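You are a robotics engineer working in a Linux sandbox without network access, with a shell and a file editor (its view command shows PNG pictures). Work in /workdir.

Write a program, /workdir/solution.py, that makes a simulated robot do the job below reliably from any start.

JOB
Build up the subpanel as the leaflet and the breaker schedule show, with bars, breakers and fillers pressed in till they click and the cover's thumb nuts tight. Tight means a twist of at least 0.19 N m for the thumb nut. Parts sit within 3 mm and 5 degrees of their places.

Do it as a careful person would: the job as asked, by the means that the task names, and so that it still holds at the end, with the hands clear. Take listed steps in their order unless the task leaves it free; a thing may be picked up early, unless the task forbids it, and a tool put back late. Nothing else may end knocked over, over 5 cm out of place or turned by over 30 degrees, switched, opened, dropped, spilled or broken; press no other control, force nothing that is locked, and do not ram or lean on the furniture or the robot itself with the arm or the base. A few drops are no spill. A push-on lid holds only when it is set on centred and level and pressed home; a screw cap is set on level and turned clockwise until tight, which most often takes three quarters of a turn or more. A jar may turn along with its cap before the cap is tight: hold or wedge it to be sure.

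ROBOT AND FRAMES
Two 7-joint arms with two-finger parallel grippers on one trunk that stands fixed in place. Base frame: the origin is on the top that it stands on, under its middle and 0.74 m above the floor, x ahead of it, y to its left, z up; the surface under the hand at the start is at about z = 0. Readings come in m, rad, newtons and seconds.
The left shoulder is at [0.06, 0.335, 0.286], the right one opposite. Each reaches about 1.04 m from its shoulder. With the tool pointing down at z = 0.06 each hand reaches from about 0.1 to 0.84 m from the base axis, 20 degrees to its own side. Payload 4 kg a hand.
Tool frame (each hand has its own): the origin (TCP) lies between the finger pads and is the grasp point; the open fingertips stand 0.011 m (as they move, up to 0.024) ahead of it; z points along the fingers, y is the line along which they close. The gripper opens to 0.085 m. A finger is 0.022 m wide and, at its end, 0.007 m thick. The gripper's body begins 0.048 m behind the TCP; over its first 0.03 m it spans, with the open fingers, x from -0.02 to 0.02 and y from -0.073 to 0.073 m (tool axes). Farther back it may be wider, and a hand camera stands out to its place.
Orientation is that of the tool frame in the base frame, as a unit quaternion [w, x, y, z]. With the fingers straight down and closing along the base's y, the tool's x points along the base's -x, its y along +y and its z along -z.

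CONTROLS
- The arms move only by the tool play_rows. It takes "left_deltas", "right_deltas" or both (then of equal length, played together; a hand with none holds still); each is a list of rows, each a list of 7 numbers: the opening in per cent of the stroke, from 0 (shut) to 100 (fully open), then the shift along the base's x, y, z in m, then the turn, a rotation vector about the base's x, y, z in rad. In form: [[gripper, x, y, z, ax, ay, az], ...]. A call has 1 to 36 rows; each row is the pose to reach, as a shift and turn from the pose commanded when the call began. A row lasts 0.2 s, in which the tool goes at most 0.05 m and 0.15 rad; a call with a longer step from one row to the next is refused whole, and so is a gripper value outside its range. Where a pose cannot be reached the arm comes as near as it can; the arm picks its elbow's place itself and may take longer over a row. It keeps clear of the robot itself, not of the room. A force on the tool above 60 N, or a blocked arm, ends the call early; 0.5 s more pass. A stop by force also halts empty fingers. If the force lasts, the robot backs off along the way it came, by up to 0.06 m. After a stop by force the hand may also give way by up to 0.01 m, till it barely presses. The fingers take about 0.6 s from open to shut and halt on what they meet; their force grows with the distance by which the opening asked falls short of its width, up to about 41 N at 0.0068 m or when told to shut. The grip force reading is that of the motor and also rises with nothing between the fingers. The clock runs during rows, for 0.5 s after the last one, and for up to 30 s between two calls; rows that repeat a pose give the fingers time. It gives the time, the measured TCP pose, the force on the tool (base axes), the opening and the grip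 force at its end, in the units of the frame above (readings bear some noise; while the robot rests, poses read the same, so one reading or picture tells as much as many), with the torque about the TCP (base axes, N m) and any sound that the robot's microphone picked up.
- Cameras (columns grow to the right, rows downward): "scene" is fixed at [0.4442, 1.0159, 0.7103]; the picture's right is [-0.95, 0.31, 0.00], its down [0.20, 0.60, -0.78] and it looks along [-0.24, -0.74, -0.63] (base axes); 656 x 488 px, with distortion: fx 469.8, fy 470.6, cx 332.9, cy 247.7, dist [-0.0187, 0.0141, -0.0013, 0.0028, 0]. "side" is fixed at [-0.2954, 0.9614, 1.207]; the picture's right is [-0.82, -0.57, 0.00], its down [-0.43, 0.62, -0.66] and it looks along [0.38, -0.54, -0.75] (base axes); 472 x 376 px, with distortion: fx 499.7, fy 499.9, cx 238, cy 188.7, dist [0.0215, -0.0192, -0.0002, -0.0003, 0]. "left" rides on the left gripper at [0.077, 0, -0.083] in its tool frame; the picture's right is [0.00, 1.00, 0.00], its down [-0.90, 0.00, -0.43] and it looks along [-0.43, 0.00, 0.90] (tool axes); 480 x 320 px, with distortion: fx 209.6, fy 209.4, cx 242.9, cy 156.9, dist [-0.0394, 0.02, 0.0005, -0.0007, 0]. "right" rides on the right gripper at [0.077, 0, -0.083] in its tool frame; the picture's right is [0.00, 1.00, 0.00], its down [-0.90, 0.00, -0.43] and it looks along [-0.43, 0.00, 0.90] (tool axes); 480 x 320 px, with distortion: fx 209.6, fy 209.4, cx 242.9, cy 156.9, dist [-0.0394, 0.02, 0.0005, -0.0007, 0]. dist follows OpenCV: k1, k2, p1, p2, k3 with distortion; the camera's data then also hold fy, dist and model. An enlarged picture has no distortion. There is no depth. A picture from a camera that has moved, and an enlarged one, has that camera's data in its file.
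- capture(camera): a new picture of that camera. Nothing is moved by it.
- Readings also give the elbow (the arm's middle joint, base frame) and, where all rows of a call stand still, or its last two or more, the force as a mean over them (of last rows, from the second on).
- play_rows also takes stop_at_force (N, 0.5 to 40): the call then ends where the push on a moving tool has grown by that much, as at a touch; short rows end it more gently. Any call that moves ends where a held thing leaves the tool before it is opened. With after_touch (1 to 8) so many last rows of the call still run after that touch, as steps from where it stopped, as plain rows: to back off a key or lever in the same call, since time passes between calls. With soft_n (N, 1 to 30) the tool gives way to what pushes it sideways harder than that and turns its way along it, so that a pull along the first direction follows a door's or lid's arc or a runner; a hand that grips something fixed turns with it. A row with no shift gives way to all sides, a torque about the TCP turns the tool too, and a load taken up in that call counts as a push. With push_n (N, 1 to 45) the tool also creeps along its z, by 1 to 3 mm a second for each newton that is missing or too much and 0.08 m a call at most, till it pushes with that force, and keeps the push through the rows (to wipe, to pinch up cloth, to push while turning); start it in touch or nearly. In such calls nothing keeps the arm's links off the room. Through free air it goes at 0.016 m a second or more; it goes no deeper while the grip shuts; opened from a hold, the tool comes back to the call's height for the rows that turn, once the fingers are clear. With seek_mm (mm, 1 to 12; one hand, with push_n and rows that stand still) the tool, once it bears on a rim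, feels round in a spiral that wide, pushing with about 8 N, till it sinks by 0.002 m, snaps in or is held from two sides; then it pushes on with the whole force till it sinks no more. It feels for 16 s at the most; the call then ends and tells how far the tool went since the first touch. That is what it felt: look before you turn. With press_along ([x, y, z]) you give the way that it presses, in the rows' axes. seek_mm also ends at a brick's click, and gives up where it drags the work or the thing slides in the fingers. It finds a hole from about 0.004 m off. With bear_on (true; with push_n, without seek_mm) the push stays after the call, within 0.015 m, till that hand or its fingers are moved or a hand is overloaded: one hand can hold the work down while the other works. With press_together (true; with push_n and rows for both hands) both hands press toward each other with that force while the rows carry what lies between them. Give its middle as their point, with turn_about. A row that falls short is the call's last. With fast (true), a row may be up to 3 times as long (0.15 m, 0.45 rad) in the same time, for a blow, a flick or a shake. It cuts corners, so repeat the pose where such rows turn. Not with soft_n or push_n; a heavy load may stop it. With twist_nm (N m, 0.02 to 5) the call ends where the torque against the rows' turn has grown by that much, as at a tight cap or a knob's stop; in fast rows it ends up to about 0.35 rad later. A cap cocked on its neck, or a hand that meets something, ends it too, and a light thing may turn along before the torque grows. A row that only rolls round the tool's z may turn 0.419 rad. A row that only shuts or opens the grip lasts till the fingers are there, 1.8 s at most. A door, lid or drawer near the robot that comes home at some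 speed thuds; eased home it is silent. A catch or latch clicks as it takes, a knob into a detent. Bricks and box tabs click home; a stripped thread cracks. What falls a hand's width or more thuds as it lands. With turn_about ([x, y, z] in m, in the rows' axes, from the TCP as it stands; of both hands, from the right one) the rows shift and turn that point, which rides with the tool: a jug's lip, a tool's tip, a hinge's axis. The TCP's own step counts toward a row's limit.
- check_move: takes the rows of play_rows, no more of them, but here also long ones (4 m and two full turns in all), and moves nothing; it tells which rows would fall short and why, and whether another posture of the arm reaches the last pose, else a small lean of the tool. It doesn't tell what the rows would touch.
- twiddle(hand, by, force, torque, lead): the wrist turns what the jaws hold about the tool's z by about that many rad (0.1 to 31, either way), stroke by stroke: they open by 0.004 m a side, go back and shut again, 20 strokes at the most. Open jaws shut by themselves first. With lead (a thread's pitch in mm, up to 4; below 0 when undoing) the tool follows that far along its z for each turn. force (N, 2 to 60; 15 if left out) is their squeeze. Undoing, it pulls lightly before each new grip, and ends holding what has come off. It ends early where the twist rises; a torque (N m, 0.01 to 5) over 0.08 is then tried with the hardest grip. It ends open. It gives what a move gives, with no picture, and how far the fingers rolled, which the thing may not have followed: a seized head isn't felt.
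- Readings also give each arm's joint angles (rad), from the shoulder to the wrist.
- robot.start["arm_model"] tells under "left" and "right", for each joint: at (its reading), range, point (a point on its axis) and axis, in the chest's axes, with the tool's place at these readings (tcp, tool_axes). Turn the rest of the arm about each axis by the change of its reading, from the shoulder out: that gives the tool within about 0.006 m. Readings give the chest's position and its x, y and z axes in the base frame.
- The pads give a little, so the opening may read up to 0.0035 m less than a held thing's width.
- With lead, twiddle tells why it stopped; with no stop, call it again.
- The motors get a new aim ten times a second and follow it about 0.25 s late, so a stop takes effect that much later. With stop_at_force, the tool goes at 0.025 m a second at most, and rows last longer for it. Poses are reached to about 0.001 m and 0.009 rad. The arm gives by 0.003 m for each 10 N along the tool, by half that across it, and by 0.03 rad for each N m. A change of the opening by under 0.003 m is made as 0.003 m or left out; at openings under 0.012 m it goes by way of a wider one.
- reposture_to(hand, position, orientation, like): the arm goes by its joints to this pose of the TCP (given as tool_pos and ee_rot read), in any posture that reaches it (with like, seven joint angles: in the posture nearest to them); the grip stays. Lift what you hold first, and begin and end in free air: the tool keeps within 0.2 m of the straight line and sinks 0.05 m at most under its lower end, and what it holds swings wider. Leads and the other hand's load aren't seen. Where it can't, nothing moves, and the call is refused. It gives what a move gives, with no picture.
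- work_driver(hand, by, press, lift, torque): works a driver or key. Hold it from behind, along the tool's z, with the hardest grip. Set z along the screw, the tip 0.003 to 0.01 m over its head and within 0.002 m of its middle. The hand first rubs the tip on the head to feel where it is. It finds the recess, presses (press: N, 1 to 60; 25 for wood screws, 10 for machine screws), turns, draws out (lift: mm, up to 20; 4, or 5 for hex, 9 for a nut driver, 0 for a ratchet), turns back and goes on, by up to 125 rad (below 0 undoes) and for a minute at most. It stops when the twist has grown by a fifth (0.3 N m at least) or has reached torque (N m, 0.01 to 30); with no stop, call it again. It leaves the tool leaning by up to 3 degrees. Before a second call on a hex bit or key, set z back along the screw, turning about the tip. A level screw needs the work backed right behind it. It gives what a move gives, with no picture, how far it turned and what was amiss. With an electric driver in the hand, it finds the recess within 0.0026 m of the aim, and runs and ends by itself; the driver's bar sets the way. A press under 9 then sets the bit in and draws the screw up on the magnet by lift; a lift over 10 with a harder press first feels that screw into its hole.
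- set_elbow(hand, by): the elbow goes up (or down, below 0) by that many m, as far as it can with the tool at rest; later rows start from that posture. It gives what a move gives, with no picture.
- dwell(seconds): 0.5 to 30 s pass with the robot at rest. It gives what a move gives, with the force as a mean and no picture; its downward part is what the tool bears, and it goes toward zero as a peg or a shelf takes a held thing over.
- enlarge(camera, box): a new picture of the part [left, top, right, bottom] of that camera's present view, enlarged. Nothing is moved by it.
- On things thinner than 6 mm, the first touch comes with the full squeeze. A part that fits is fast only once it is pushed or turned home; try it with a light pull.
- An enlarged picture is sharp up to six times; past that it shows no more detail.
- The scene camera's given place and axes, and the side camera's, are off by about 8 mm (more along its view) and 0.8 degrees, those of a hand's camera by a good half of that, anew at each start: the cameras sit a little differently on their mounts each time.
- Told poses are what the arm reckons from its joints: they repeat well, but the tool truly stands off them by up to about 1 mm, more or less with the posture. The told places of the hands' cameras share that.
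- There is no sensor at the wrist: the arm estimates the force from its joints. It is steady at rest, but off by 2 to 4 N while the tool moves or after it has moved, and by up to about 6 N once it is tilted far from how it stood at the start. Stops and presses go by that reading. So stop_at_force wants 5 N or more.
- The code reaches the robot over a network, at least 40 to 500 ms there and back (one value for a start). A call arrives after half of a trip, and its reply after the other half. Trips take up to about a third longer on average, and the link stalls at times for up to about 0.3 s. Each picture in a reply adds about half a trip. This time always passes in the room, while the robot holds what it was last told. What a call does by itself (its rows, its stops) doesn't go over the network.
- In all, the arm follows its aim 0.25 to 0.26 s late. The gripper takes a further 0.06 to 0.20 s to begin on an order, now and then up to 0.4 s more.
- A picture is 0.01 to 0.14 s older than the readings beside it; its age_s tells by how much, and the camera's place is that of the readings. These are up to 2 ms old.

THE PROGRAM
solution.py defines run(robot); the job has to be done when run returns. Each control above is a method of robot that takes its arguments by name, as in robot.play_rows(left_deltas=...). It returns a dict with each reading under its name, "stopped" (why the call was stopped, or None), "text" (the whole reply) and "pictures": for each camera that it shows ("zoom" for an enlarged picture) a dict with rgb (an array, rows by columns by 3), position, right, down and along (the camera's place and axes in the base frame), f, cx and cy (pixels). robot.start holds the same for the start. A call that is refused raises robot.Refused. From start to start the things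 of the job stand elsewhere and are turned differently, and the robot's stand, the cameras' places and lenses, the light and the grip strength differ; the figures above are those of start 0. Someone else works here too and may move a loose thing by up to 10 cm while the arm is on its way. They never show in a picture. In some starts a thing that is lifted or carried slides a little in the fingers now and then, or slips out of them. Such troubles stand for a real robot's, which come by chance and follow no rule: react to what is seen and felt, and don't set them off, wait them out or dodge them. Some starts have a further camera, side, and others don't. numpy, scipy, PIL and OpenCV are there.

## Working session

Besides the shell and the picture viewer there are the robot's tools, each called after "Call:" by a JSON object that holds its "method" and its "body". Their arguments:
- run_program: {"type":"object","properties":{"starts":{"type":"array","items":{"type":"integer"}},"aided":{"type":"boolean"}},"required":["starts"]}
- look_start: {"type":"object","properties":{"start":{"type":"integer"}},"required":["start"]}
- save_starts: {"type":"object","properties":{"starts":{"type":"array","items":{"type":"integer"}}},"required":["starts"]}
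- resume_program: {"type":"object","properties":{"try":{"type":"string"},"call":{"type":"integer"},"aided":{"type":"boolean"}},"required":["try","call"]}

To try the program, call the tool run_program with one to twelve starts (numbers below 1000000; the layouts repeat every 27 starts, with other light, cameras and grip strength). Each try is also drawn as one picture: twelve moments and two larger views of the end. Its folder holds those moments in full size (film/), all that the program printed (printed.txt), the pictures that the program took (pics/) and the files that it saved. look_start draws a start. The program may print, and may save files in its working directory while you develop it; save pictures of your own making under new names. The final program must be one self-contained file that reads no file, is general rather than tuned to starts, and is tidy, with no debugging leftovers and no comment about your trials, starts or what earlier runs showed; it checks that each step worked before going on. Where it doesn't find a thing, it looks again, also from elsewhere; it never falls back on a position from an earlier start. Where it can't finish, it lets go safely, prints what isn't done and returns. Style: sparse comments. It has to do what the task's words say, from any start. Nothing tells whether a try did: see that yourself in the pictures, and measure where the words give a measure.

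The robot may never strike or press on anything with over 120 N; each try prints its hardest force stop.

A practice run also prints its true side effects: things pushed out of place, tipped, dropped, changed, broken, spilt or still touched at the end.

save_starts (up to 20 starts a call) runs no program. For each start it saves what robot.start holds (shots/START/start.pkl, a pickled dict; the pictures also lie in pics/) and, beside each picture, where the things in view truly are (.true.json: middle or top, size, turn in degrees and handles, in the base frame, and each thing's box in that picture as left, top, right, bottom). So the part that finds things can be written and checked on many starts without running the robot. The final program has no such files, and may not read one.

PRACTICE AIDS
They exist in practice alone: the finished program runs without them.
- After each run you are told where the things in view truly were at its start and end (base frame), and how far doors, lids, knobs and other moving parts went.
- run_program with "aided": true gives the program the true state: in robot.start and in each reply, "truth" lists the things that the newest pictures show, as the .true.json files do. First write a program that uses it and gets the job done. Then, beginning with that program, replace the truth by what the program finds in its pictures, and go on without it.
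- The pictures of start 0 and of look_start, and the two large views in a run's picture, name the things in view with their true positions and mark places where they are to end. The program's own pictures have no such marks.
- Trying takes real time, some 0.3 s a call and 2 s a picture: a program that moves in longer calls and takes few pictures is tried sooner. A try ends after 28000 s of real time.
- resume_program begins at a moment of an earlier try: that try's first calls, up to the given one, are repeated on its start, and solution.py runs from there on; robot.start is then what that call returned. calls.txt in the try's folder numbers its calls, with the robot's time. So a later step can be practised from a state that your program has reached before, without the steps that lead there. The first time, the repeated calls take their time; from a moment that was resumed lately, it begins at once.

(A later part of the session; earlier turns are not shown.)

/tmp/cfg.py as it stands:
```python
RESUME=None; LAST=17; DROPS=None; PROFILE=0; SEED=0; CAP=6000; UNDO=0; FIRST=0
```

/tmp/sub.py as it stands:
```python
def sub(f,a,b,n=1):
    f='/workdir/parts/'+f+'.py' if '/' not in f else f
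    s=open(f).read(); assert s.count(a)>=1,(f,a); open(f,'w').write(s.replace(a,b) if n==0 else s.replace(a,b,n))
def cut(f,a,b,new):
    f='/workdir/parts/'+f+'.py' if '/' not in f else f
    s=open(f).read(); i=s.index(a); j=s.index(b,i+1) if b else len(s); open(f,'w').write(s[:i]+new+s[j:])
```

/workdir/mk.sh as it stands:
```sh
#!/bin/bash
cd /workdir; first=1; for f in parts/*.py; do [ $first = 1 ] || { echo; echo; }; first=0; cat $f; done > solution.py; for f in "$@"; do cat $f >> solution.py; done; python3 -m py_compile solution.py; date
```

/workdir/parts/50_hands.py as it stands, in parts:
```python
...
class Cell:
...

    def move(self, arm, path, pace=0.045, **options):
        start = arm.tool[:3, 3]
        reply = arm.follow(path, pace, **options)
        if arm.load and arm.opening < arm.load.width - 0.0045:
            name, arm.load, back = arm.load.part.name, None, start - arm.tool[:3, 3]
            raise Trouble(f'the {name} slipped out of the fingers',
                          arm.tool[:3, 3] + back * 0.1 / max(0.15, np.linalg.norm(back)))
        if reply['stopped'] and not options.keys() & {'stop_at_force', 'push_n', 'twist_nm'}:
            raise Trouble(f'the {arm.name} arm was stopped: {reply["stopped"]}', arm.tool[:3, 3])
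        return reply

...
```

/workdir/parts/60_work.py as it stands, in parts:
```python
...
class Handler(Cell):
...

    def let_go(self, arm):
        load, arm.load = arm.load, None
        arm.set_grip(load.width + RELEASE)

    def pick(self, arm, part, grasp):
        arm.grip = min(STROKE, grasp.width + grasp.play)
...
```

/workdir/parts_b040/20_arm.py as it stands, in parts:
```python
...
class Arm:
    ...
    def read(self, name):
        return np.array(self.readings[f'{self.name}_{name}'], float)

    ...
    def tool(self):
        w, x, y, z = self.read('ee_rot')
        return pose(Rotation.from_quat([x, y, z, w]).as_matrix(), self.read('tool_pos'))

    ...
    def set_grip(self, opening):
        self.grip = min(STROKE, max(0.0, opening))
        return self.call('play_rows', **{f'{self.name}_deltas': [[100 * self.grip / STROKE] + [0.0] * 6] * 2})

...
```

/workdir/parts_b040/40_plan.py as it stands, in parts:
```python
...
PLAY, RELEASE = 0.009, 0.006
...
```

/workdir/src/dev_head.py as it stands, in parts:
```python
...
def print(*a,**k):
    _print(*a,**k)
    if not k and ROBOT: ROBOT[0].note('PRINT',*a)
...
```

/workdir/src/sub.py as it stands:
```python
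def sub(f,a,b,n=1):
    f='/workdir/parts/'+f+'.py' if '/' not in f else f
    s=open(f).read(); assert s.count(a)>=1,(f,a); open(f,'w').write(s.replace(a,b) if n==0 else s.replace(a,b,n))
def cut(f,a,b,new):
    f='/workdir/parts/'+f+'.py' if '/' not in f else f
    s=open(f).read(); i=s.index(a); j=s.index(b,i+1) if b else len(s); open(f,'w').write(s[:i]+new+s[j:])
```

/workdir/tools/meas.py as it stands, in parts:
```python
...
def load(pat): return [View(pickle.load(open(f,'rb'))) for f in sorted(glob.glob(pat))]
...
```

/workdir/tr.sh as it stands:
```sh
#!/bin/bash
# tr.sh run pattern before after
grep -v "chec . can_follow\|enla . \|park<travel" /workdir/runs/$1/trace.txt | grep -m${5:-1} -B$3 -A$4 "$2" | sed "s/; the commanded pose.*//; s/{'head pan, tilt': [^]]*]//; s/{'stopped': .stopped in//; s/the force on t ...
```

```bash
cd /workdir; cat > /tmp/e.py <<'EOF'
exec(open('/workdir/src/sub.py').read())
sub('50_hands','''            name, arm.load, back = arm.load.part.name, None, start - arm.tool[:3, 3]
''','''            name, back = arm.load.part.name, start - arm.tool[:3, 3]
            self.let_go(arm)
''')
sub('60_work','''    def let_go(self, arm):
        load, arm.load = arm.load, None
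        arm.set_grip(load.width + RELEASE)

''','')
sub('50_hands','''    def move(self, arm, path''','''    def let_go(self, arm):
        load, arm.load = arm.load, None
        arm.set_grip(load.width + RELEASE)

    def move(self, arm, path''')
EOF
python3 /tmp/e.py; ./mk.sh; for f in $(grep -l "bar DROPPED" runs/*/trace.txt); do echo == $f; grep -h "bar DROPPED\|fallen .* bar\|RESULT [23]\|no way\|choose.*bar" $f | cut -c1-175 | uniq | head -24; done 2>/dev/null | head -170
```

```text
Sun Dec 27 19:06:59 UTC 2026
== runs/033_start109/trace.txt
    choose ('neutral bar', array([0.1 , 0.07, 0.01]), 'pass', 'left')
140 reposture_to REFUSED it found no way there; nothing moved
    PRINT Trouble with the neutral bar: the neutral bar DROPPED 2
    fallen neutral bar 22s [-88.16  -6.94  25.36] up [-0.95 -0.23  0.23] support 0.67 true-est [ 0.8 -0.2 -0.4] z0.024 tilt 74 yaw -90.0
    choose ('neutral bar', array([0.31, 0.01, 0.02]), 'set down', 'left')
== runs/033_start110/trace.txt
    choose ('neutral bar', array([0.18, 0.04, 0.01]), 'pass', 'left')
    PRINT Trouble with the neutral bar: the neutral bar DROPPED 2
    fallen neutral bar 17s [-116.24    4.63   12.55] up [ 0.89  0.   -0.45] support 0.79 true-est [-0.3  0.7  0.3] z0.012 tilt 118 yaw 90.0
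== runs/033_start116/trace.txt
    choose ('neutral bar', array([ 0.07, -0.09,  0.01]), 'pass', 'left')
    PRINT Trouble with the neutral bar: the neutral bar DROPPED 2
    fallen neutral bar 17s [-99.98  10.07  19.15] up [ 0.   -0.06  1.  ] support 0.67 true-est [ 0.3 -1.2 -0.6] z0.018 tilt 4 yaw 90.0
== runs/033_start120/trace.txt
    choose ('neutral bar', array([ 0.14, -0.26,  0.01]), 'pass', 'left')
    PRINT Trouble with the neutral bar: the neutral bar DROPPED 2
    fallen neutral bar 22s [-102.88    3.19   15.94] up [ 0.99 -0.03 -0.15] support 0.74 true-est [1.  0.3 1. ] z0.016 tilt 100 yaw -90.0
    choose there is no way to take the neutral bar
    PRINT Trouble with the neutral bar: there is no way to take the neutral bar
== runs/033_start123/trace.txt
    choose ('neutral bar', array([ 0.13, -0.04,  0.01]), 'pass', 'left')
    PRINT Trouble with the neutral bar: the neutral bar DROPPED 2
    fallen neutral bar 22s [-99.49   4.18  19.55] up [ 0.02 -0.06  1.  ] support 0.69 true-est [-0.3 -0.6 -0.5] z0.018 tilt 4 yaw -90.0
    choose ('neutral bar', array([ 0.32, -0.18,  0.02]), 'seat', 'left')
    PRINT Trouble with the neutral bar: the neutral bar DROPPED 1
== runs/033_start125/trace.txt
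    choose ('neutral bar', array([0.18, 0.3 , 0.01]), 'pass', 'left')
    PRINT Trouble with the neutral bar: the neutral bar DROPPED 2
    fallen neutral bar 20s [-94.91  -0.03  14.42] up [-0.81 -0.    0.58] support 0.78 true-est [-0.3  0.2  0. ] z0.015 tilt 53 yaw -90.0
    choose there is no way to take the neutral bar
    PRINT Trouble with the neutral bar: there is no way to take the neutral bar
== runs/033_start128/trace.txt
    choose ('neutral bar', array([ 0.18, -0.08,  0.01]), 'pass', 'left')
    PRINT Trouble with the neutral bar: the neutral bar DROPPED 2
    fallen neutral bar 21s [-105.11   -5.57   10.99] up [ 0.18 -0.01  0.98] support 0.57 true-est [0.4 6.4 3.5] z0.014 tilt 56 yaw -90.0
    choose there is no way to take the neutral bar
    PRINT Trouble with the neutral bar: there is no way to take the neutral bar
```

```bash
cd /workdir; for r in 040_start219 040_start227; do echo == $r; ./tr.sh $r "'pop\|pop'" 5 4 | cut -c1-200; done; grep -c "pop" runs/03[78]*/trace.txt | grep -v ":0"
```

```text
== 040_start219
509 1075s play r lower<seat<bring p[ 232. -401.4 172.6] F[-1. -1. -0.] w40.0 
510 1078s play r feel<lower<seat p[ 231. -400.4 93.9] F[-0. -0. 0.] w40.0 
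511 1080s play r feel<lower<seat p[ 231.2 -400.5 88.1] F[-0. -0. 4.] w40.0 
512 1082s play r press<press_home<lower p[ 230.8 -400.2 86.8] F[-1. 1. 36.] w40.0 {'heard': 'snap'}
 lower True gap 0.2
513 1085s play r set_grip<let_go<seat p[ 230.8 -400.6 87.8] F[-0. -1. -0.] w45.9 {'heard': 'pop'}
514 1086s play r rise<seat<bring p[ 231.3 -400.3 176.8] F[-1. -1. 1.] w45.9 
516 1098s play l travel<reach<tamp p[ 270.5 -369.3 167.1] F[ 0. 2. -2.] w17.6 
517 1099s play l travel<reach<tamp p[ 232.1 -391.9 163.3] F[-1. 0. -0.] w17.6 
 box moved [ 0. -0.1 0. 0. -0. -0. ] support 0.71
== 040_start227
 choose ('thumb nut', array([ 0.3 , -0.44, 0.07]), 'seat', 'right')
798 1581s play r travel<reach<pick p[ 297.5 -438.8 192.1] F[ 1. -1. 0.] w35.3 
 sight thumb nut [-0.5 0.3 -0.1 0.2 1. -0.1] score 0.64 
801 1583s play r pick<bring<install p[ 296.7 -438.6 160.3] F[-2. -2. 4.] w35.3 
802 1586s play r feel<pick<bring p[ 297.4 -439.1 92.4] F[-2. -2. 2.] w35.3 
803 1588s play r set_grip<close<pick p[ 295. -438.8 92.7] F[-6. -3. 2.] w24.1 {'heard': 'pop'}
804 1589s play r rise<pick<bring p[ 297.1 -439.4 192.3] F[-1. -4. -1.] w24.1 
805 1591s play r travel<reach<lower p[ 271.4 -410.7 137. ] F[-1. -2. 3.] w24.1 
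 load moved [-1.1 0.9 0. 0. 0.3 -0. ] True 
 box moved [-0.3 0.3 0.4 0. -0. 0.1] support 0.66
runs/037_start165/trace.txt:2
runs/037_start167/trace.txt:3
runs/037_start171/trace.txt:2
runs/037_start176/trace.txt:2
runs/037_start177/trace.txt:4
runs/038_start191/trace.txt:2
runs/038_start209/trace.txt:2
```

```bash
cd /workdir; for f in runs/03[478]_*/trace.txt runs/040*/trace.txt; do awk -v n=$(basename $(dirname $f)) '/STEP/{s=$2" "$3} /heard.*pop/{print n, "step", s, $1,$4,$5,$6,$7,$8,$9,$10,$11,$12,$13,$14,$15} /secure (True|False)/{print "      ",$0}' $f; done | cut -c1-190; awk '/^505 /,/STEP/' runs/040_start219/trace.txt | cut -c1-150 | grep -v "enla\|chec\|travel"
```

```text
034_start139 step 13 filler 750 r feel<lower<seat p[ 356.8 -593.1 92.6] F[1. 1. 3.] w30.0 {'heard': 'pop'}
034_start140 step 8 20 699 r feel<seat<bring p[ 280.5 -345.8 95.3] F[-2. -3. 2.] w40.0 {'stopped': "stopped
034_start144 step 11 20 711 r set_grip<let_go<seat p[ 281. -347.3 86.2] F[ 1. 0. -0.] w46.4 {'heard':
034_start150 step 10 15 575 r set_grip<let_go<seat p[ 281.5 -313.3 86.6] F[-1. -1. -0.] w46.0 {'heard': 'pop'}
034_start150 step 13 filler 662 r press<lower<seat p[ 357.1 -340.8 92. ] F[ 1. 0. -1.] w30.0
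034_start150 step 13 filler 713 r travel<reach<set_down p[ 392.1 -675.3 129.3] F[-0. -0. -1.] w31.2 {'heard': 'pop'}
034_start150 step 13 filler 786 r press<lower<seat p[ 358.4 -337.5 110.6] F[-1. -1. -0.] w30.0 {'stopped': 'stopped
034_start150 step 13 filler 824 r press<lower<seat p[ 356.1 -341.3 110.3] F[-1. -0. 0.] w30.0 {'stopped': 'stopped
034_start158 step 5 15 322 l press<press_home<seat p[359.4 37.4 84.3] F[-7. 5. 34.] w39.9 {'heard': 'snap, pop'}
037_start165 step 14 filler 680 l press<press_home<lower p[ 230.5 -364.6 93.7] F[-2. 15. 35.] w30.0 {'heard': 'pop,
           secure True {'pop': 1, 'snap': 2}
037_start167 step 14 filler 742 l press<press_home<lower p[ 282.2 -313. 92.3] F[-6. 15. 34.] w30.1 {'heard': 'pop,
037_start167 step 14 filler 743 l press<press_home<lower p[ 282.3 -313.2 91.9] F[-7. 18. 45.] w30.1 {'heard': 'pop'}
           secure True {'pop': 2, 'snap': 3}
037_start171 step 3 ground 276 r set_grip<let_go<seat p[ 343.4 -378.2 44.3] F[0. 0. 1.] w14.0 {'heard': 'pop'}
           secure True {'snap': 2, 'pop': 1}
037_start176 step 14 filler 642 r press<press_home<lower p[281.7 182.7 90.5] F[ -7. -13. 34.] w30.0 {'heard': 'snap,
           secure True {'snap': 2, 'pop': 1}
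037_start177 step 6 20 372 l feel<lower<seat p[ 359. -287.4 87.3] F[0. 1. 5.] w39.9 {'head pan,
           secure True {'pop': 1, 'snap': 2}
037_start177 step 10 15 575 r press<press_home<lower p[ 280.9 -313.2 86.1] F[ 1. -5. 34.] w39.9 {'head
           secure True {'snap': 2, 'pop': 1}
038_start191 step 10 15 615 r set_grip<let_go<seat p[ 280.5 -423.1 87.8] F[-1. 1. -2.] w46.4 {'heard': 'pop'}
           secure True {'snap': 2, 'pop': 1}
038_start209 step 10 15 516 r press<press_home<lower p[ 280.8 -312.8 85.5] F[-2. -4. 35.] w39.9 {'heard': 'pop,
           secure True {'pop': 1, 'snap': 2}
040_start219 step 8 20 513 r set_grip<let_go<seat p[ 230.8 -400.6 87.8] F[-0. -1. -0.] w45.9 {'heard': 'pop'}
           secure True {'snap': 2, 'pop': 1}
040_start219 step 14 filler 742 l press<press_home<lower p[ 231.6 -364.4 92.7] F[-2. 18. 35.] w30.0 {'heard': 'pop,
040_start219 step 14 filler 743 l press<press_home<lower p[ 231.9 -364.5 91.4] F[-4. 23. 45.] w30.0 {'heard': 'pop'}
           secure True {'pop': 2, 'snap': 3}
040_start227 step 15 thumb 803 r set_grip<close<pick p[ 295. -438.8 92.7] F[-6. -3. 2.] w24.1 {'heard': 'pop'}
           secure True {'pop': 1, 'snap': 1}
    load moved [-0.2  1.1  0.1  0.1 -0.  -0.2] True 
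    box moved [ 0.2  0.1  0.2 -0.  -0.   0. ] support 0.81
509 1075s play r lower<seat<bring p[ 232.  -401.4  172.6] F[-1. -1. -0.] w40.0 
510 1078s play r feel<lower<seat p[ 231.  -400.4   93.9] F[-0. -0.  0.] w40.0 
511 1080s play r feel<lower<seat p[ 231.2 -400.5   88.1] F[-0. -0.  4.] w40.0 
512 1082s play r press<press_home<lower p[ 230.8 -400.2   86.8] F[-1.  1. 36.] w40.0 {'heard': 'snap'}
    lower True gap 0.2
513 1085s play r set_grip<let_go<seat p[ 230.8 -400.6   87.8] F[-0. -1. -0.] w45.9 {'heard': 'pop'}
514 1086s play r rise<seat<bring p[ 231.3 -400.3  176.8] F[-1. -1.  1.] w45.9 
    box moved [ 0.  -0.1  0.   0.  -0.  -0. ] support 0.71
520 1103s play l tamp<secure<seat p[ 232.5 -392.6  134.4] F[-2.  0. -1.] w17.6 
521 1105s play l feel<tamp<secure p[ 231.7 -393.3  104. ] F[0. 1. 0.] w17.6 
522 1108s play l press<press_home<tamp p[ 232.4 -396.4  100.6] F[-2. 15. 35.] w18.5 {'heard': 'snap'}
523 1109s play l set_grip<tamp<secure p[ 232.9 -396.4  100.7] F[1. 2. 1.] w23.5 
524 1111s play l rise<tamp<secure p[ 231.4 -393.3  129.9] F[-0.  1. -2.] w23.5 
    secure True {'snap': 2, 'pop': 1}
    STATE 9 at call 524
    STEP 9 30 A breaker
```

```bash
cd /workdir; cat > /tmp/p.py <<'EOF'
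import pickle,glob,numpy as np,re
from scipy.spatial.transform import Rotation as R
np.set_printoptions(precision=2,suppress=True,linewidth=200)
rows=[]
for d in sorted(glob.glob('/workdir/runs/03[78]_*'))+sorted(glob.glob('/workdir/runs/040_*')):
    L=pickle.load(open(d+'/log.pkl','rb')); prev={}
    tr={int(l.split()[0]):l for l in open(d+'/trace.txt') if re.match(r'\d+ \d+s',l)}
    for i,(n,k,r) in enumerate(L):
        if n=='play_rows' and isinstance(r,dict):
            h='left' if 'left_deltas' in k else 'right'
            if k.get('push_n',0)>=35:
                w,x,y,z=r[h+'_ee_rot']; M=R.from_quat([x,y,z,w]).as_matrix(); zt=M[:,2]
                F=np.array(r[h+'_wrist_force']); F0=np.array(prev[h+'_wrist_force']); dp=(np.array(r[h+'_tool_pos'])-prev[h+'_tool_pos'])*1000
                lean=np.degrees(np.arccos(-zt[2])); u=zt[:2]/np.linalg.norm(zt[:2])
                nxt=' '.join(str(x[2].get('heard') or '') for x in L[i:i+3] if isinstance(x[2],dict))
                rows.append((lean,d[-3:],r['n'],h[0],k['push_n'],round(r[h+'_grip_width']*1000),F,F0,round(F[:2]@u,1),dp,round(dp[:2]@u,1),nxt,np.array(r[h+'_tool_pos'])))
            prev=r
rows.sort(key=lambda r:-r[0])
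for r in rows[:60]: print(round(r[0]),*r[1:-1])
for lo,hi in((0,3),(3,15),(15,28),(28,45)):
    s=[r for r in rows if lo<=r[0]<hi]; print(lo,hi,len(s),'Fh along lean',np.mean([r[8] for r in s]).round(1),np.std([r[8] for r in s]).round(1),'|Fh|',np.mean([np.hypot(*r[6][:2]) for r in s]).round(1),'pops',sum('pop' in r[11] for r in s))
EOF
python3 /tmp/p.py
```

```text
25 219 522 l 35 18 [-1.7 15.1 35.1] [0.5 0.6 0.1] -15.1 [ 0.7 -3.1 -3.4] 3.1 snap  
24 165 473 r 35 40 [-1.1  2.5 34.5] [-1.3  1.3  2.2] 2.5 [ 0.1 -0.5 -4. ] -0.5 snap  
13 165 681 l 45 30 [-3.1 20.7 44.4] [-2.4 15.2 35.4] -20.7 [ 0.   0.1 -0.2] -0.1 snap  
13 170 487 r 35 40 [-7.6  2.2 33.7] [-2.5  2.5  1.1] -2.1 [ 0.2 -0.1 -2. ] 0.1 snap  
13 171 386 l 35 40 [-6.4 12.5 33.9] [0.5 1.4 4.4] -12.5 [ 0.1 -1.7 -4.1] 1.7 snap  
13 167 743 l 45 30 [-7.4 18.4 44.7] [-5.9 15.  33.9] -18.5 [ 0.1 -0.2 -0.4] 0.2 pop snap, snap 
13 167 742 l 35 30 [-5.9 15.  33.9] [ 0.2 -0.4  0.9] -15.1 [ 0.1 -1.5 -3.9] 1.5 pop, snap pop snap, snap
13 171 534 r 35 40 [-3.9  1.8 34.9] [0.8 2.7 1.8] -1.8 [ 0.1 -0.1 -2.2] 0.1 snap  
13 165 680 l 35 30 [-2.4 15.2 35.4] [-0.3 -2.4  2.7] -15.3 [ 0.6 -1.  -4.9] 1.0 pop, snap snap 
12 162 750 l 35 30 [-2.   2.1 34.3] [ 0.6 -0.7  9.5] 2.1 [-0.1 -0.4 -4. ] -0.4 snap  
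12 171 574 r 35 40 [-1.7  0.6 31.7] [1.  0.8 5. ] -0.6 [ 0.5 -0.3 -2.8] 0.3 snap  
12 165 523 r 35 40 [-3.8  0.  34.2] [-2.  -0.8 -0.7] 0.0 [-0.1 -0.2 -2.2] -0.2 snap  
12 170 588 r 35 40 [-3.6 -1.5 33.3] [-2.6  2.9  4.2] 1.5 [-0.2  0.  -1.4] -0.0 snap  
12 167 552 r 35 40 [-2.5  1.8 34.1] [-0.6 -0.7  0.1] 1.8 [ 0.2 -0.1 -1.3] -0.1 snap  
12 167 499 r 35 40 [-2.8  2.  34.6] [-0.1 -0.9  3.1] 2.1 [-0.2  0.1 -0.9] 0.1 snap  
12 171 666 r 35 40 [-3.3  3.2 35.8] [0.2 1.8 1.5] 3.2 [-0.1  0.  -2.3] 0.0 snap  
12 165 561 r 35 40 [-1.5  3.1 34.7] [-1.6  1.8  1.5] 3.1 [ 0.1 -0.2 -1.8] -0.2 snap  
12 167 602 r 35 40 [-2.   3.1 35. ] [ 1.1  1.7 -0.6] 3.1 [ 0.1  0.  -1.3] -0.0 snap  
12 171 611 r 35 40 [-4.9  1.5 36.7] [-0.6  0.3  5.5] -1.5 [ 0.7  0.  -3.2] -0.0 snap  
12 170 624 r 35 40 [-4.6  3.4 33.4] [-2.6  2.4  3.1] 3.3 [ 0.2 -0.1 -2. ] -0.1 snap  
12 165 599 r 35 40 [-0.9  6.8 35.1] [-1.7  0.7 -1.9] 6.8 [ 0.6 -0.2 -2.7] -0.2 snap  
12 173 578 r 35 40 [-6.   4.4 34.6] [-4.1  0.2  2.8] 4.4 [-0.7  0.1 -1.4] 0.1 snap  
12 173 760 r 35 30 [-4.9  0.2 34.9] [ 0.1 -0.8  5.6] 0.2 [-0.4 -0.1 -4.4] -0.1 snap  
10 165 264 r 35 8 [-3.1  3.3 33.7] [0.1 2.4 6.4] 3.0 [-0.2  0.  -2.6] 0.2 snap  
10 167 302 r 35 8 [-4.3  1.1 34.3] [0.1 0.3 5.1] 4.3 [ 0.   0.  -0.7] 0.0  snap 
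10 167 303 r 45 8 [-4.4  3.5 43.5] [-4.3  1.1 34.3] 4.3 [ 0.1  0.2 -2.5] -0.1 snap  
10 165 214 r 35 8 [-3.5  1.7 34.1] [0.1 0.5 3.4] 3.5 [ 0.3  0.1 -2.5] -0.3 snap  
10 173 336 r 35 8 [-3.1  5.2 35.4] [ 1.7 -1.8  3.2] 3.1 [ 0.4  0.5 -2.9] -0.4 snap  
10 168 374 r 35 8 [-4.2  5.6 34.2] [ 0.9 -0.8  3.2] 4.1 [ 0.   0.  -2.7] 0.0 snap  
5 173 283 r 35 8 [-4.4 -0.5 34.4] [-2.1  0.5  4.2] 4.4 [-0.6  0.1 -1.6] 0.6 snap  
1 176 427 l 35 40 [-2.1  6.7 35.2] [1.6 3.3 4.4] 6.9 [ 0.2  1.  -1.8] 1.0 snap  
1 162 188 l 35 8 [-5.9  1.9 34.7] [-0.5 -0.9  2. ] 3.4 [-0.1 -0.2 -1.4] 0.2 snap  
1 173 477 r 35 40 [-6.4  5.3 34.1] [-1.   0.8  2.3] -7.4 [-0.2  0.1 -1. ] -0.2 snap  
1 168 324 r 35 8 [-5.   0.6 36.8] [1.4 1.5 6.5] 5.0 [ 0.1  0.3 -1. ] -0.0 snap  
1 165 299 r 35 40 [-3.4  0.9 32.6] [-0.6  1.5  4.3] -0.4 [ 0.   0.  -1.5] 0.0 snap  
1 162 536 l 35 40 [-3.6  2.  32.4] [ 0.5 -0.5  5.8] -2.5 [ 0.2 -0.6 -6.5] 0.6 snap  
1 173 740 r 35 30 [-5.6  1.6 34.4] [ 1.3 -1.2  3.5] -3.3 [-0.2 -0.2 -2.4] 0.1 snap  
0 170 692 r 35 30 [-6.8  0.5 34.9] [-2.9  1.5  7.5] 0.5 [-0.4  0.5 -2.6] 0.5 snap  
0 171 482 r 35 40 [-5.   1.1 35.2] [0.4 1.6 4.5] -1.1 [-0.4  0.3 -1.3] -0.3 snap  
0 176 653 l 45 0 [-3.   7.8 46.9] [-2.   5.9 35.1] 3.4 [0. 0. 0.] 0.0   
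0 176 652 l 35 0 [-2.   5.9 35.1] [0.4 1.1 0.3] 2.7 [ 1.3 -1.3 -1.3] 0.0   
0 165 347 r 35 40 [-2.7  3.  34.1] [ 1.4  1.7 -0.2] -3.0 [ 0.5  0.  -1.8] 0.0 snap  
0 173 660 r 35 40 [-3.1  7.1 34.7] [0.3 0.4 1.2] -7.7 [ 0.6  0.3 -1.3] 0.1 snap  
0 171 283 r 35 0 [-5.1  1.8 36.1] [-0.7  0.8  4.3] -5.3 [ 0.3  0.  -1.4] 0.3 snap  
0 176 642 r 35 30 [ -6.8 -13.3  34.5] [-2.6 -1.6  2.3] -14.9 [ 0.3 -0.4 -1.3] -0.2 snap, pop  
0 176 643 r 45 30 [ -8.2 -17.7  45.1] [ -6.8 -13.3  34.5] -19.4 [ 0.   0.1 -0.3] 0.1   
0 176 669 l 45 17 [-3.8  7.9 50.4] [-2.1  4.6 33.9] 4.8 [-0.5 -0.2  0.1] -0.4   
0 173 424 r 35 40 [-6.5  2.6 33.4] [-1.2 -0.4  2.8] 2.7 [ 0.   0.1 -1.4] -0.1 snap  
0 176 176 l 35 8 [-5.   2.4 34.6] [0.  0.7 5.8] 5.0 [-0.4  0.2 -2.2] 0.4 snap  
0 168 841 r 35 30 [-3.5  5.4 34.5] [ 0.2 -0.2  6.2] -2.4 [ 0.   0.1 -1.9] 0.0 snap  
0 168 730 r 35 40 [-2.5  0.5 35.7] [ 0.4 -0.4  2.4] -1.0 [ 0.  -0.1 -7.1] 0.1 snap  
0 168 864 r 35 30 [-2.9  0.7 35.1] [1.7 0.1 5.6] -2.3 [-0.1  0.3 -2.3] 0.0 snap  
0 167 249 r 35 8 [-4.2  1.7 36.7] [1.4 0.6 8.9] 3.4 [ 0.   0.4 -0.6] -0.1 snap  
0 171 730 r 35 30 [-3.9 -2.6 35.7] [-0.2 -0.2  9.1] -4.1 [ 0.2 -0.1 -2.4] -0.0 snap  
0 173 540 r 35 40 [-6.1  4.3 33.5] [-1.3 -2.   4.1] -1.1 [-0.1 -0.2 -1.1] 0.2 snap  
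0 170 274 r 35 8 [-10.4   0.5  35. ] [-4.5  0.2  5.1] -10.4 [-0.4 -0.6 -1.2] -0.4 snap  
0 162 681 r 35 40 [-6.9 -8.8 35.5] [-3.1 -0.7  2.9] -8.8 [ 0.1  0.1 -1.1] 0.1 snap  
0 168 424 r 35 40 [-7.2  1.8 34.2] [ 0.8 -0.8 -2.9] -1.8 [-0.2 -0.1 -1.3] 0.1 snap  
0 170 666 r 35 30 [-8.6  2.8 36.6] [-2.8  1.9  8.2] 2.8 [ 0.3 -0.5 -2. ] -0.5 snap  
0 176 711 l 35 17 [-3.   5.1 35.4] [0.7 0.5 1.4] -5.1 [ 2.  -0.6 -1. ] 0.6   
0 3 355 Fh along lean nan nan |Fh| 7.5 pops 2
3 15 98 Fh along lean 0.3 6.7 |Fh| 6.3 pops 8
15 28 3 Fh along lean -3.8 8.0 |Fh| 6.5 pops 1
28 45 0 Fh along lean nan nan |Fh| nan pops 0/tmp/p.py:14: RuntimeWarning: invalid value encountered in divide
  lean=np.degrees(np.arccos(-zt[2])); u=zt[:2]/np.linalg.norm(zt[:2])
/tmp/p.py:14: RuntimeWarning: invalid value encountered in arccos
  lean=np.degrees(np.arccos(-zt[2])); u=zt[:2]/np.linalg.norm(zt[:2])
numpy/_core/fromnumeric.py:3860: RuntimeWarning: Mean of empty slice.
  return _methods._mean(a, axis=axis, dtype=dtype,
numpy/_core/_methods.py:144: RuntimeWarning: invalid value encountered in scalar divide
  ret = ret.dtype.type(ret / rcount)
numpy/_core/_methods.py:222: RuntimeWarning: Degrees of freedom <= 0 for slice
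  ret = _var(a, axis=axis, dtype=dtype, out=out, ddof=ddof,
numpy/_core/_methods.py:180: RuntimeWarning: invalid value encountered in divide
  arrmean = um.true_divide(arrmean, div, out=arrmean,
numpy/_core/_methods.py:214: RuntimeWarning: invalid value encountered in scalar divide
  ret = ret.dtype.type(ret / rcount)
```

```bash
cd /workdir && ls && cat dev.sh mk.sh && wc -l parts/* solution.py && ls runs | tail -20
```

```text
__pycache__
dev.sh
g.sh
layouts.txt
mk.sh
parts
parts_b034
parts_b038
parts_b040
pics
runs
shots
sol_dev_040.py
solution.py
src
start0
tools
tr.sh
v
#!/bin/bash
echo "RESUME=${1:-None}; LAST=${2:-17}; DROPS=${3:-None}; PROFILE=${4:-0}; SEED=${5:-0}; CAP=${6:-2400}; UNDO=${7:-0}; FIRST=${8:-0}" > /tmp/cfg.py; /workdir/mk.sh src/dev_head.py /tmp/cfg.py src/full.py
#!/bin/bash
cd /workdir; first=1; for f in parts/*.py; do [ $first = 1 ] || { echo; echo; }; first=0; cat $f; done > solution.py; for f in "$@"; do cat $f >> solution.py; done; python3 -m py_compile solution.py; date
   100 parts/00_head.py
   194 parts/10_shapes.py
    17 parts/12_steps.py
   229 parts/15_view.py
   231 parts/16_find.py
   186 parts/20_arm.py
    46 parts/25_calib.py
   103 parts/30_table.py
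   104 parts/35_strays.py
   329 parts/40_plan.py
   225 parts/50_hands.py
   159 parts/60_work.py
   237 parts/70_build.py
  2184 solution.py
  4344 total
038_start201
038_start202
038_start205
038_start208
038_start209
038_start211
038_start212
039_start211
040_start216
040_start219
040_start222
040_start227
040_start230
040_start233
040_start234
040_start237
040_start238
040_start240
040_start241
040_start242
```

```bash
cd /workdir && cp -r parts parts_b041 && ./dev.sh None 17 None 0 0 6000 0 && cat src/full.py | head -120
```

```text
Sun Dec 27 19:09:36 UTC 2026
_run=run
def run(robot):
    global Builder, STEPS
    t=_time.time(); B=Builder; first=globals().get('FIRST',0)
    if RESUME:
        c,robot=load_state(B,robot,RESUME[0]); first=RESUME[1]; c.get_bearings=lambda: None
        c.latched=[(Part(KINDS[n],n,np.eye(4),2),pose(p=np.array(p)*MM)) for n,p in STEPS[:first] if KINDS[n] in PRESSES]
    else:
        robot=Recorder(robot); c=B(robot)
    CELLS.append(c); ROBOT.append(robot); ALL=STEPS; STEPS=STEPS[first:LAST]; Builder=lambda robot: c; install=c.install
    def step(name,place):
        k=ALL.index((name,place)); save_state(c,k); robot.note('STEP',k,name); return install(name,place)
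    c.install=step
    import cProfile,pstats; prof=cProfile.Profile() if PROFILE else None
    if DROPS: inject(c,robot)
    try: prof.runcall(_run,robot) if prof else _run(robot)
    finally:
        if prof: prof.dump_stats('prof.bin')
        robot.note('cpu',round(_time.process_time()))
        robot.dump(); robot.note('real',round(_time.time()-t),round(robot.t_robot))

def inject(c,robot):
    """Dev only: lets go of the part on its way over the box, once in each of the steps in DROPS."""
    rng=np.random.default_rng(int(abs(c.arms[0].readings['left_tool_pos'][0])*1e5)+SEED); lower=c.lower; install=c.install; todo=[]
    def step(name,place):
        k=_ALL.index((name,place)); todo[:]=[k]*list(DROPS).count(k)
        done=install(name,place); robot.note('RESULT',k,name,done); _print('RESULT',k,name,done)
        if not done:
            c.needed[name]-=1
            for p in [p for p in c.table.parts if p.fallen]: c.table.parts.remove(p); c.table.built=c.table.built.joined(p.shape,inverse(c.table.box)@p.pose)
        return True
    def drop(arm,goal,seek):
        if not todo: return lower(arm,goal,seek)
        todo.pop(); c.park(c.other(arm))
        if SEED>=100:
            T=shifted(arm.box@goal@inverse(arm.load.pose),max(HOVER-goal[2,3],0.045)*Z); c.reach(arm,T,0); name=arm.load.part.name
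            top=max(HOVER-goal[2,3],0.045); h=rng.uniform(0.3,1)*top; s=h/0.05
            P=nudged(shifted(T,(h-top)*Z),np.r_[rng.normal(size=2)*0.002*s,0,rng.normal(size=2)*0.05*s,rng.normal()*0.02*s],T[:3,3]+(h-top-0.02)*Z)
            c.feel(arm,[P]); w=arm.load.width; arm.load=None; arm.set_grip(w+0.006); place=arm.tool[:3,3]; c.rise(arm,0.05)
            raise Trouble(f'the {name} DROPPED {len(todo)}',place)
        T=shifted(arm.box@goal@inverse(arm.load.pose),max(HOVER-goal[2,3],0.045)*Z)
        poses=arm.spaced(c.route(arm,T),0.045); margin=0.1 if arm.load.part.kind=='cover' else 0.01
        ks=[k for k,P in enumerate(poses[:-1]) if c.table.in_box(P[:3,3],margin) and k>0] or [len(poses)-2]
        k=rng.choice(ks); poses=poses[:k+2]; start=arm.tool[:3,3]
        if len(poses)>36: arm.follow(poses[:-20],0.045); poses=poses[-20:]
        rows=arm.rows(poses); name=arm.load.part.name; arm.grip=min(STROKE,arm.load.width+0.02); arm.load=None
        for r in rows[-2:]: r[0]=100*arm.grip/STROKE
        arm.call('play_rows',**{arm.name+'_deltas':rows}); back=start-arm.tool[:3,3]
        raise Trouble(f'the {name} DROPPED',arm.tool[:3,3]+back*0.03/max(0.15,np.linalg.norm(back)))
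    c.install=step; c.lower=drop
_ALL=list(STEPS)
if globals().get('UNDO'):
    _call=Arm.call; _once=[1]
    def _fake(s,control,**k):
        r=_call(s,control,**k)
        if control=='twiddle' and _once: _once.clear(); r=dict(r,stopped='twist (FAKE)')
        return r
    Arm.call=_fake
```

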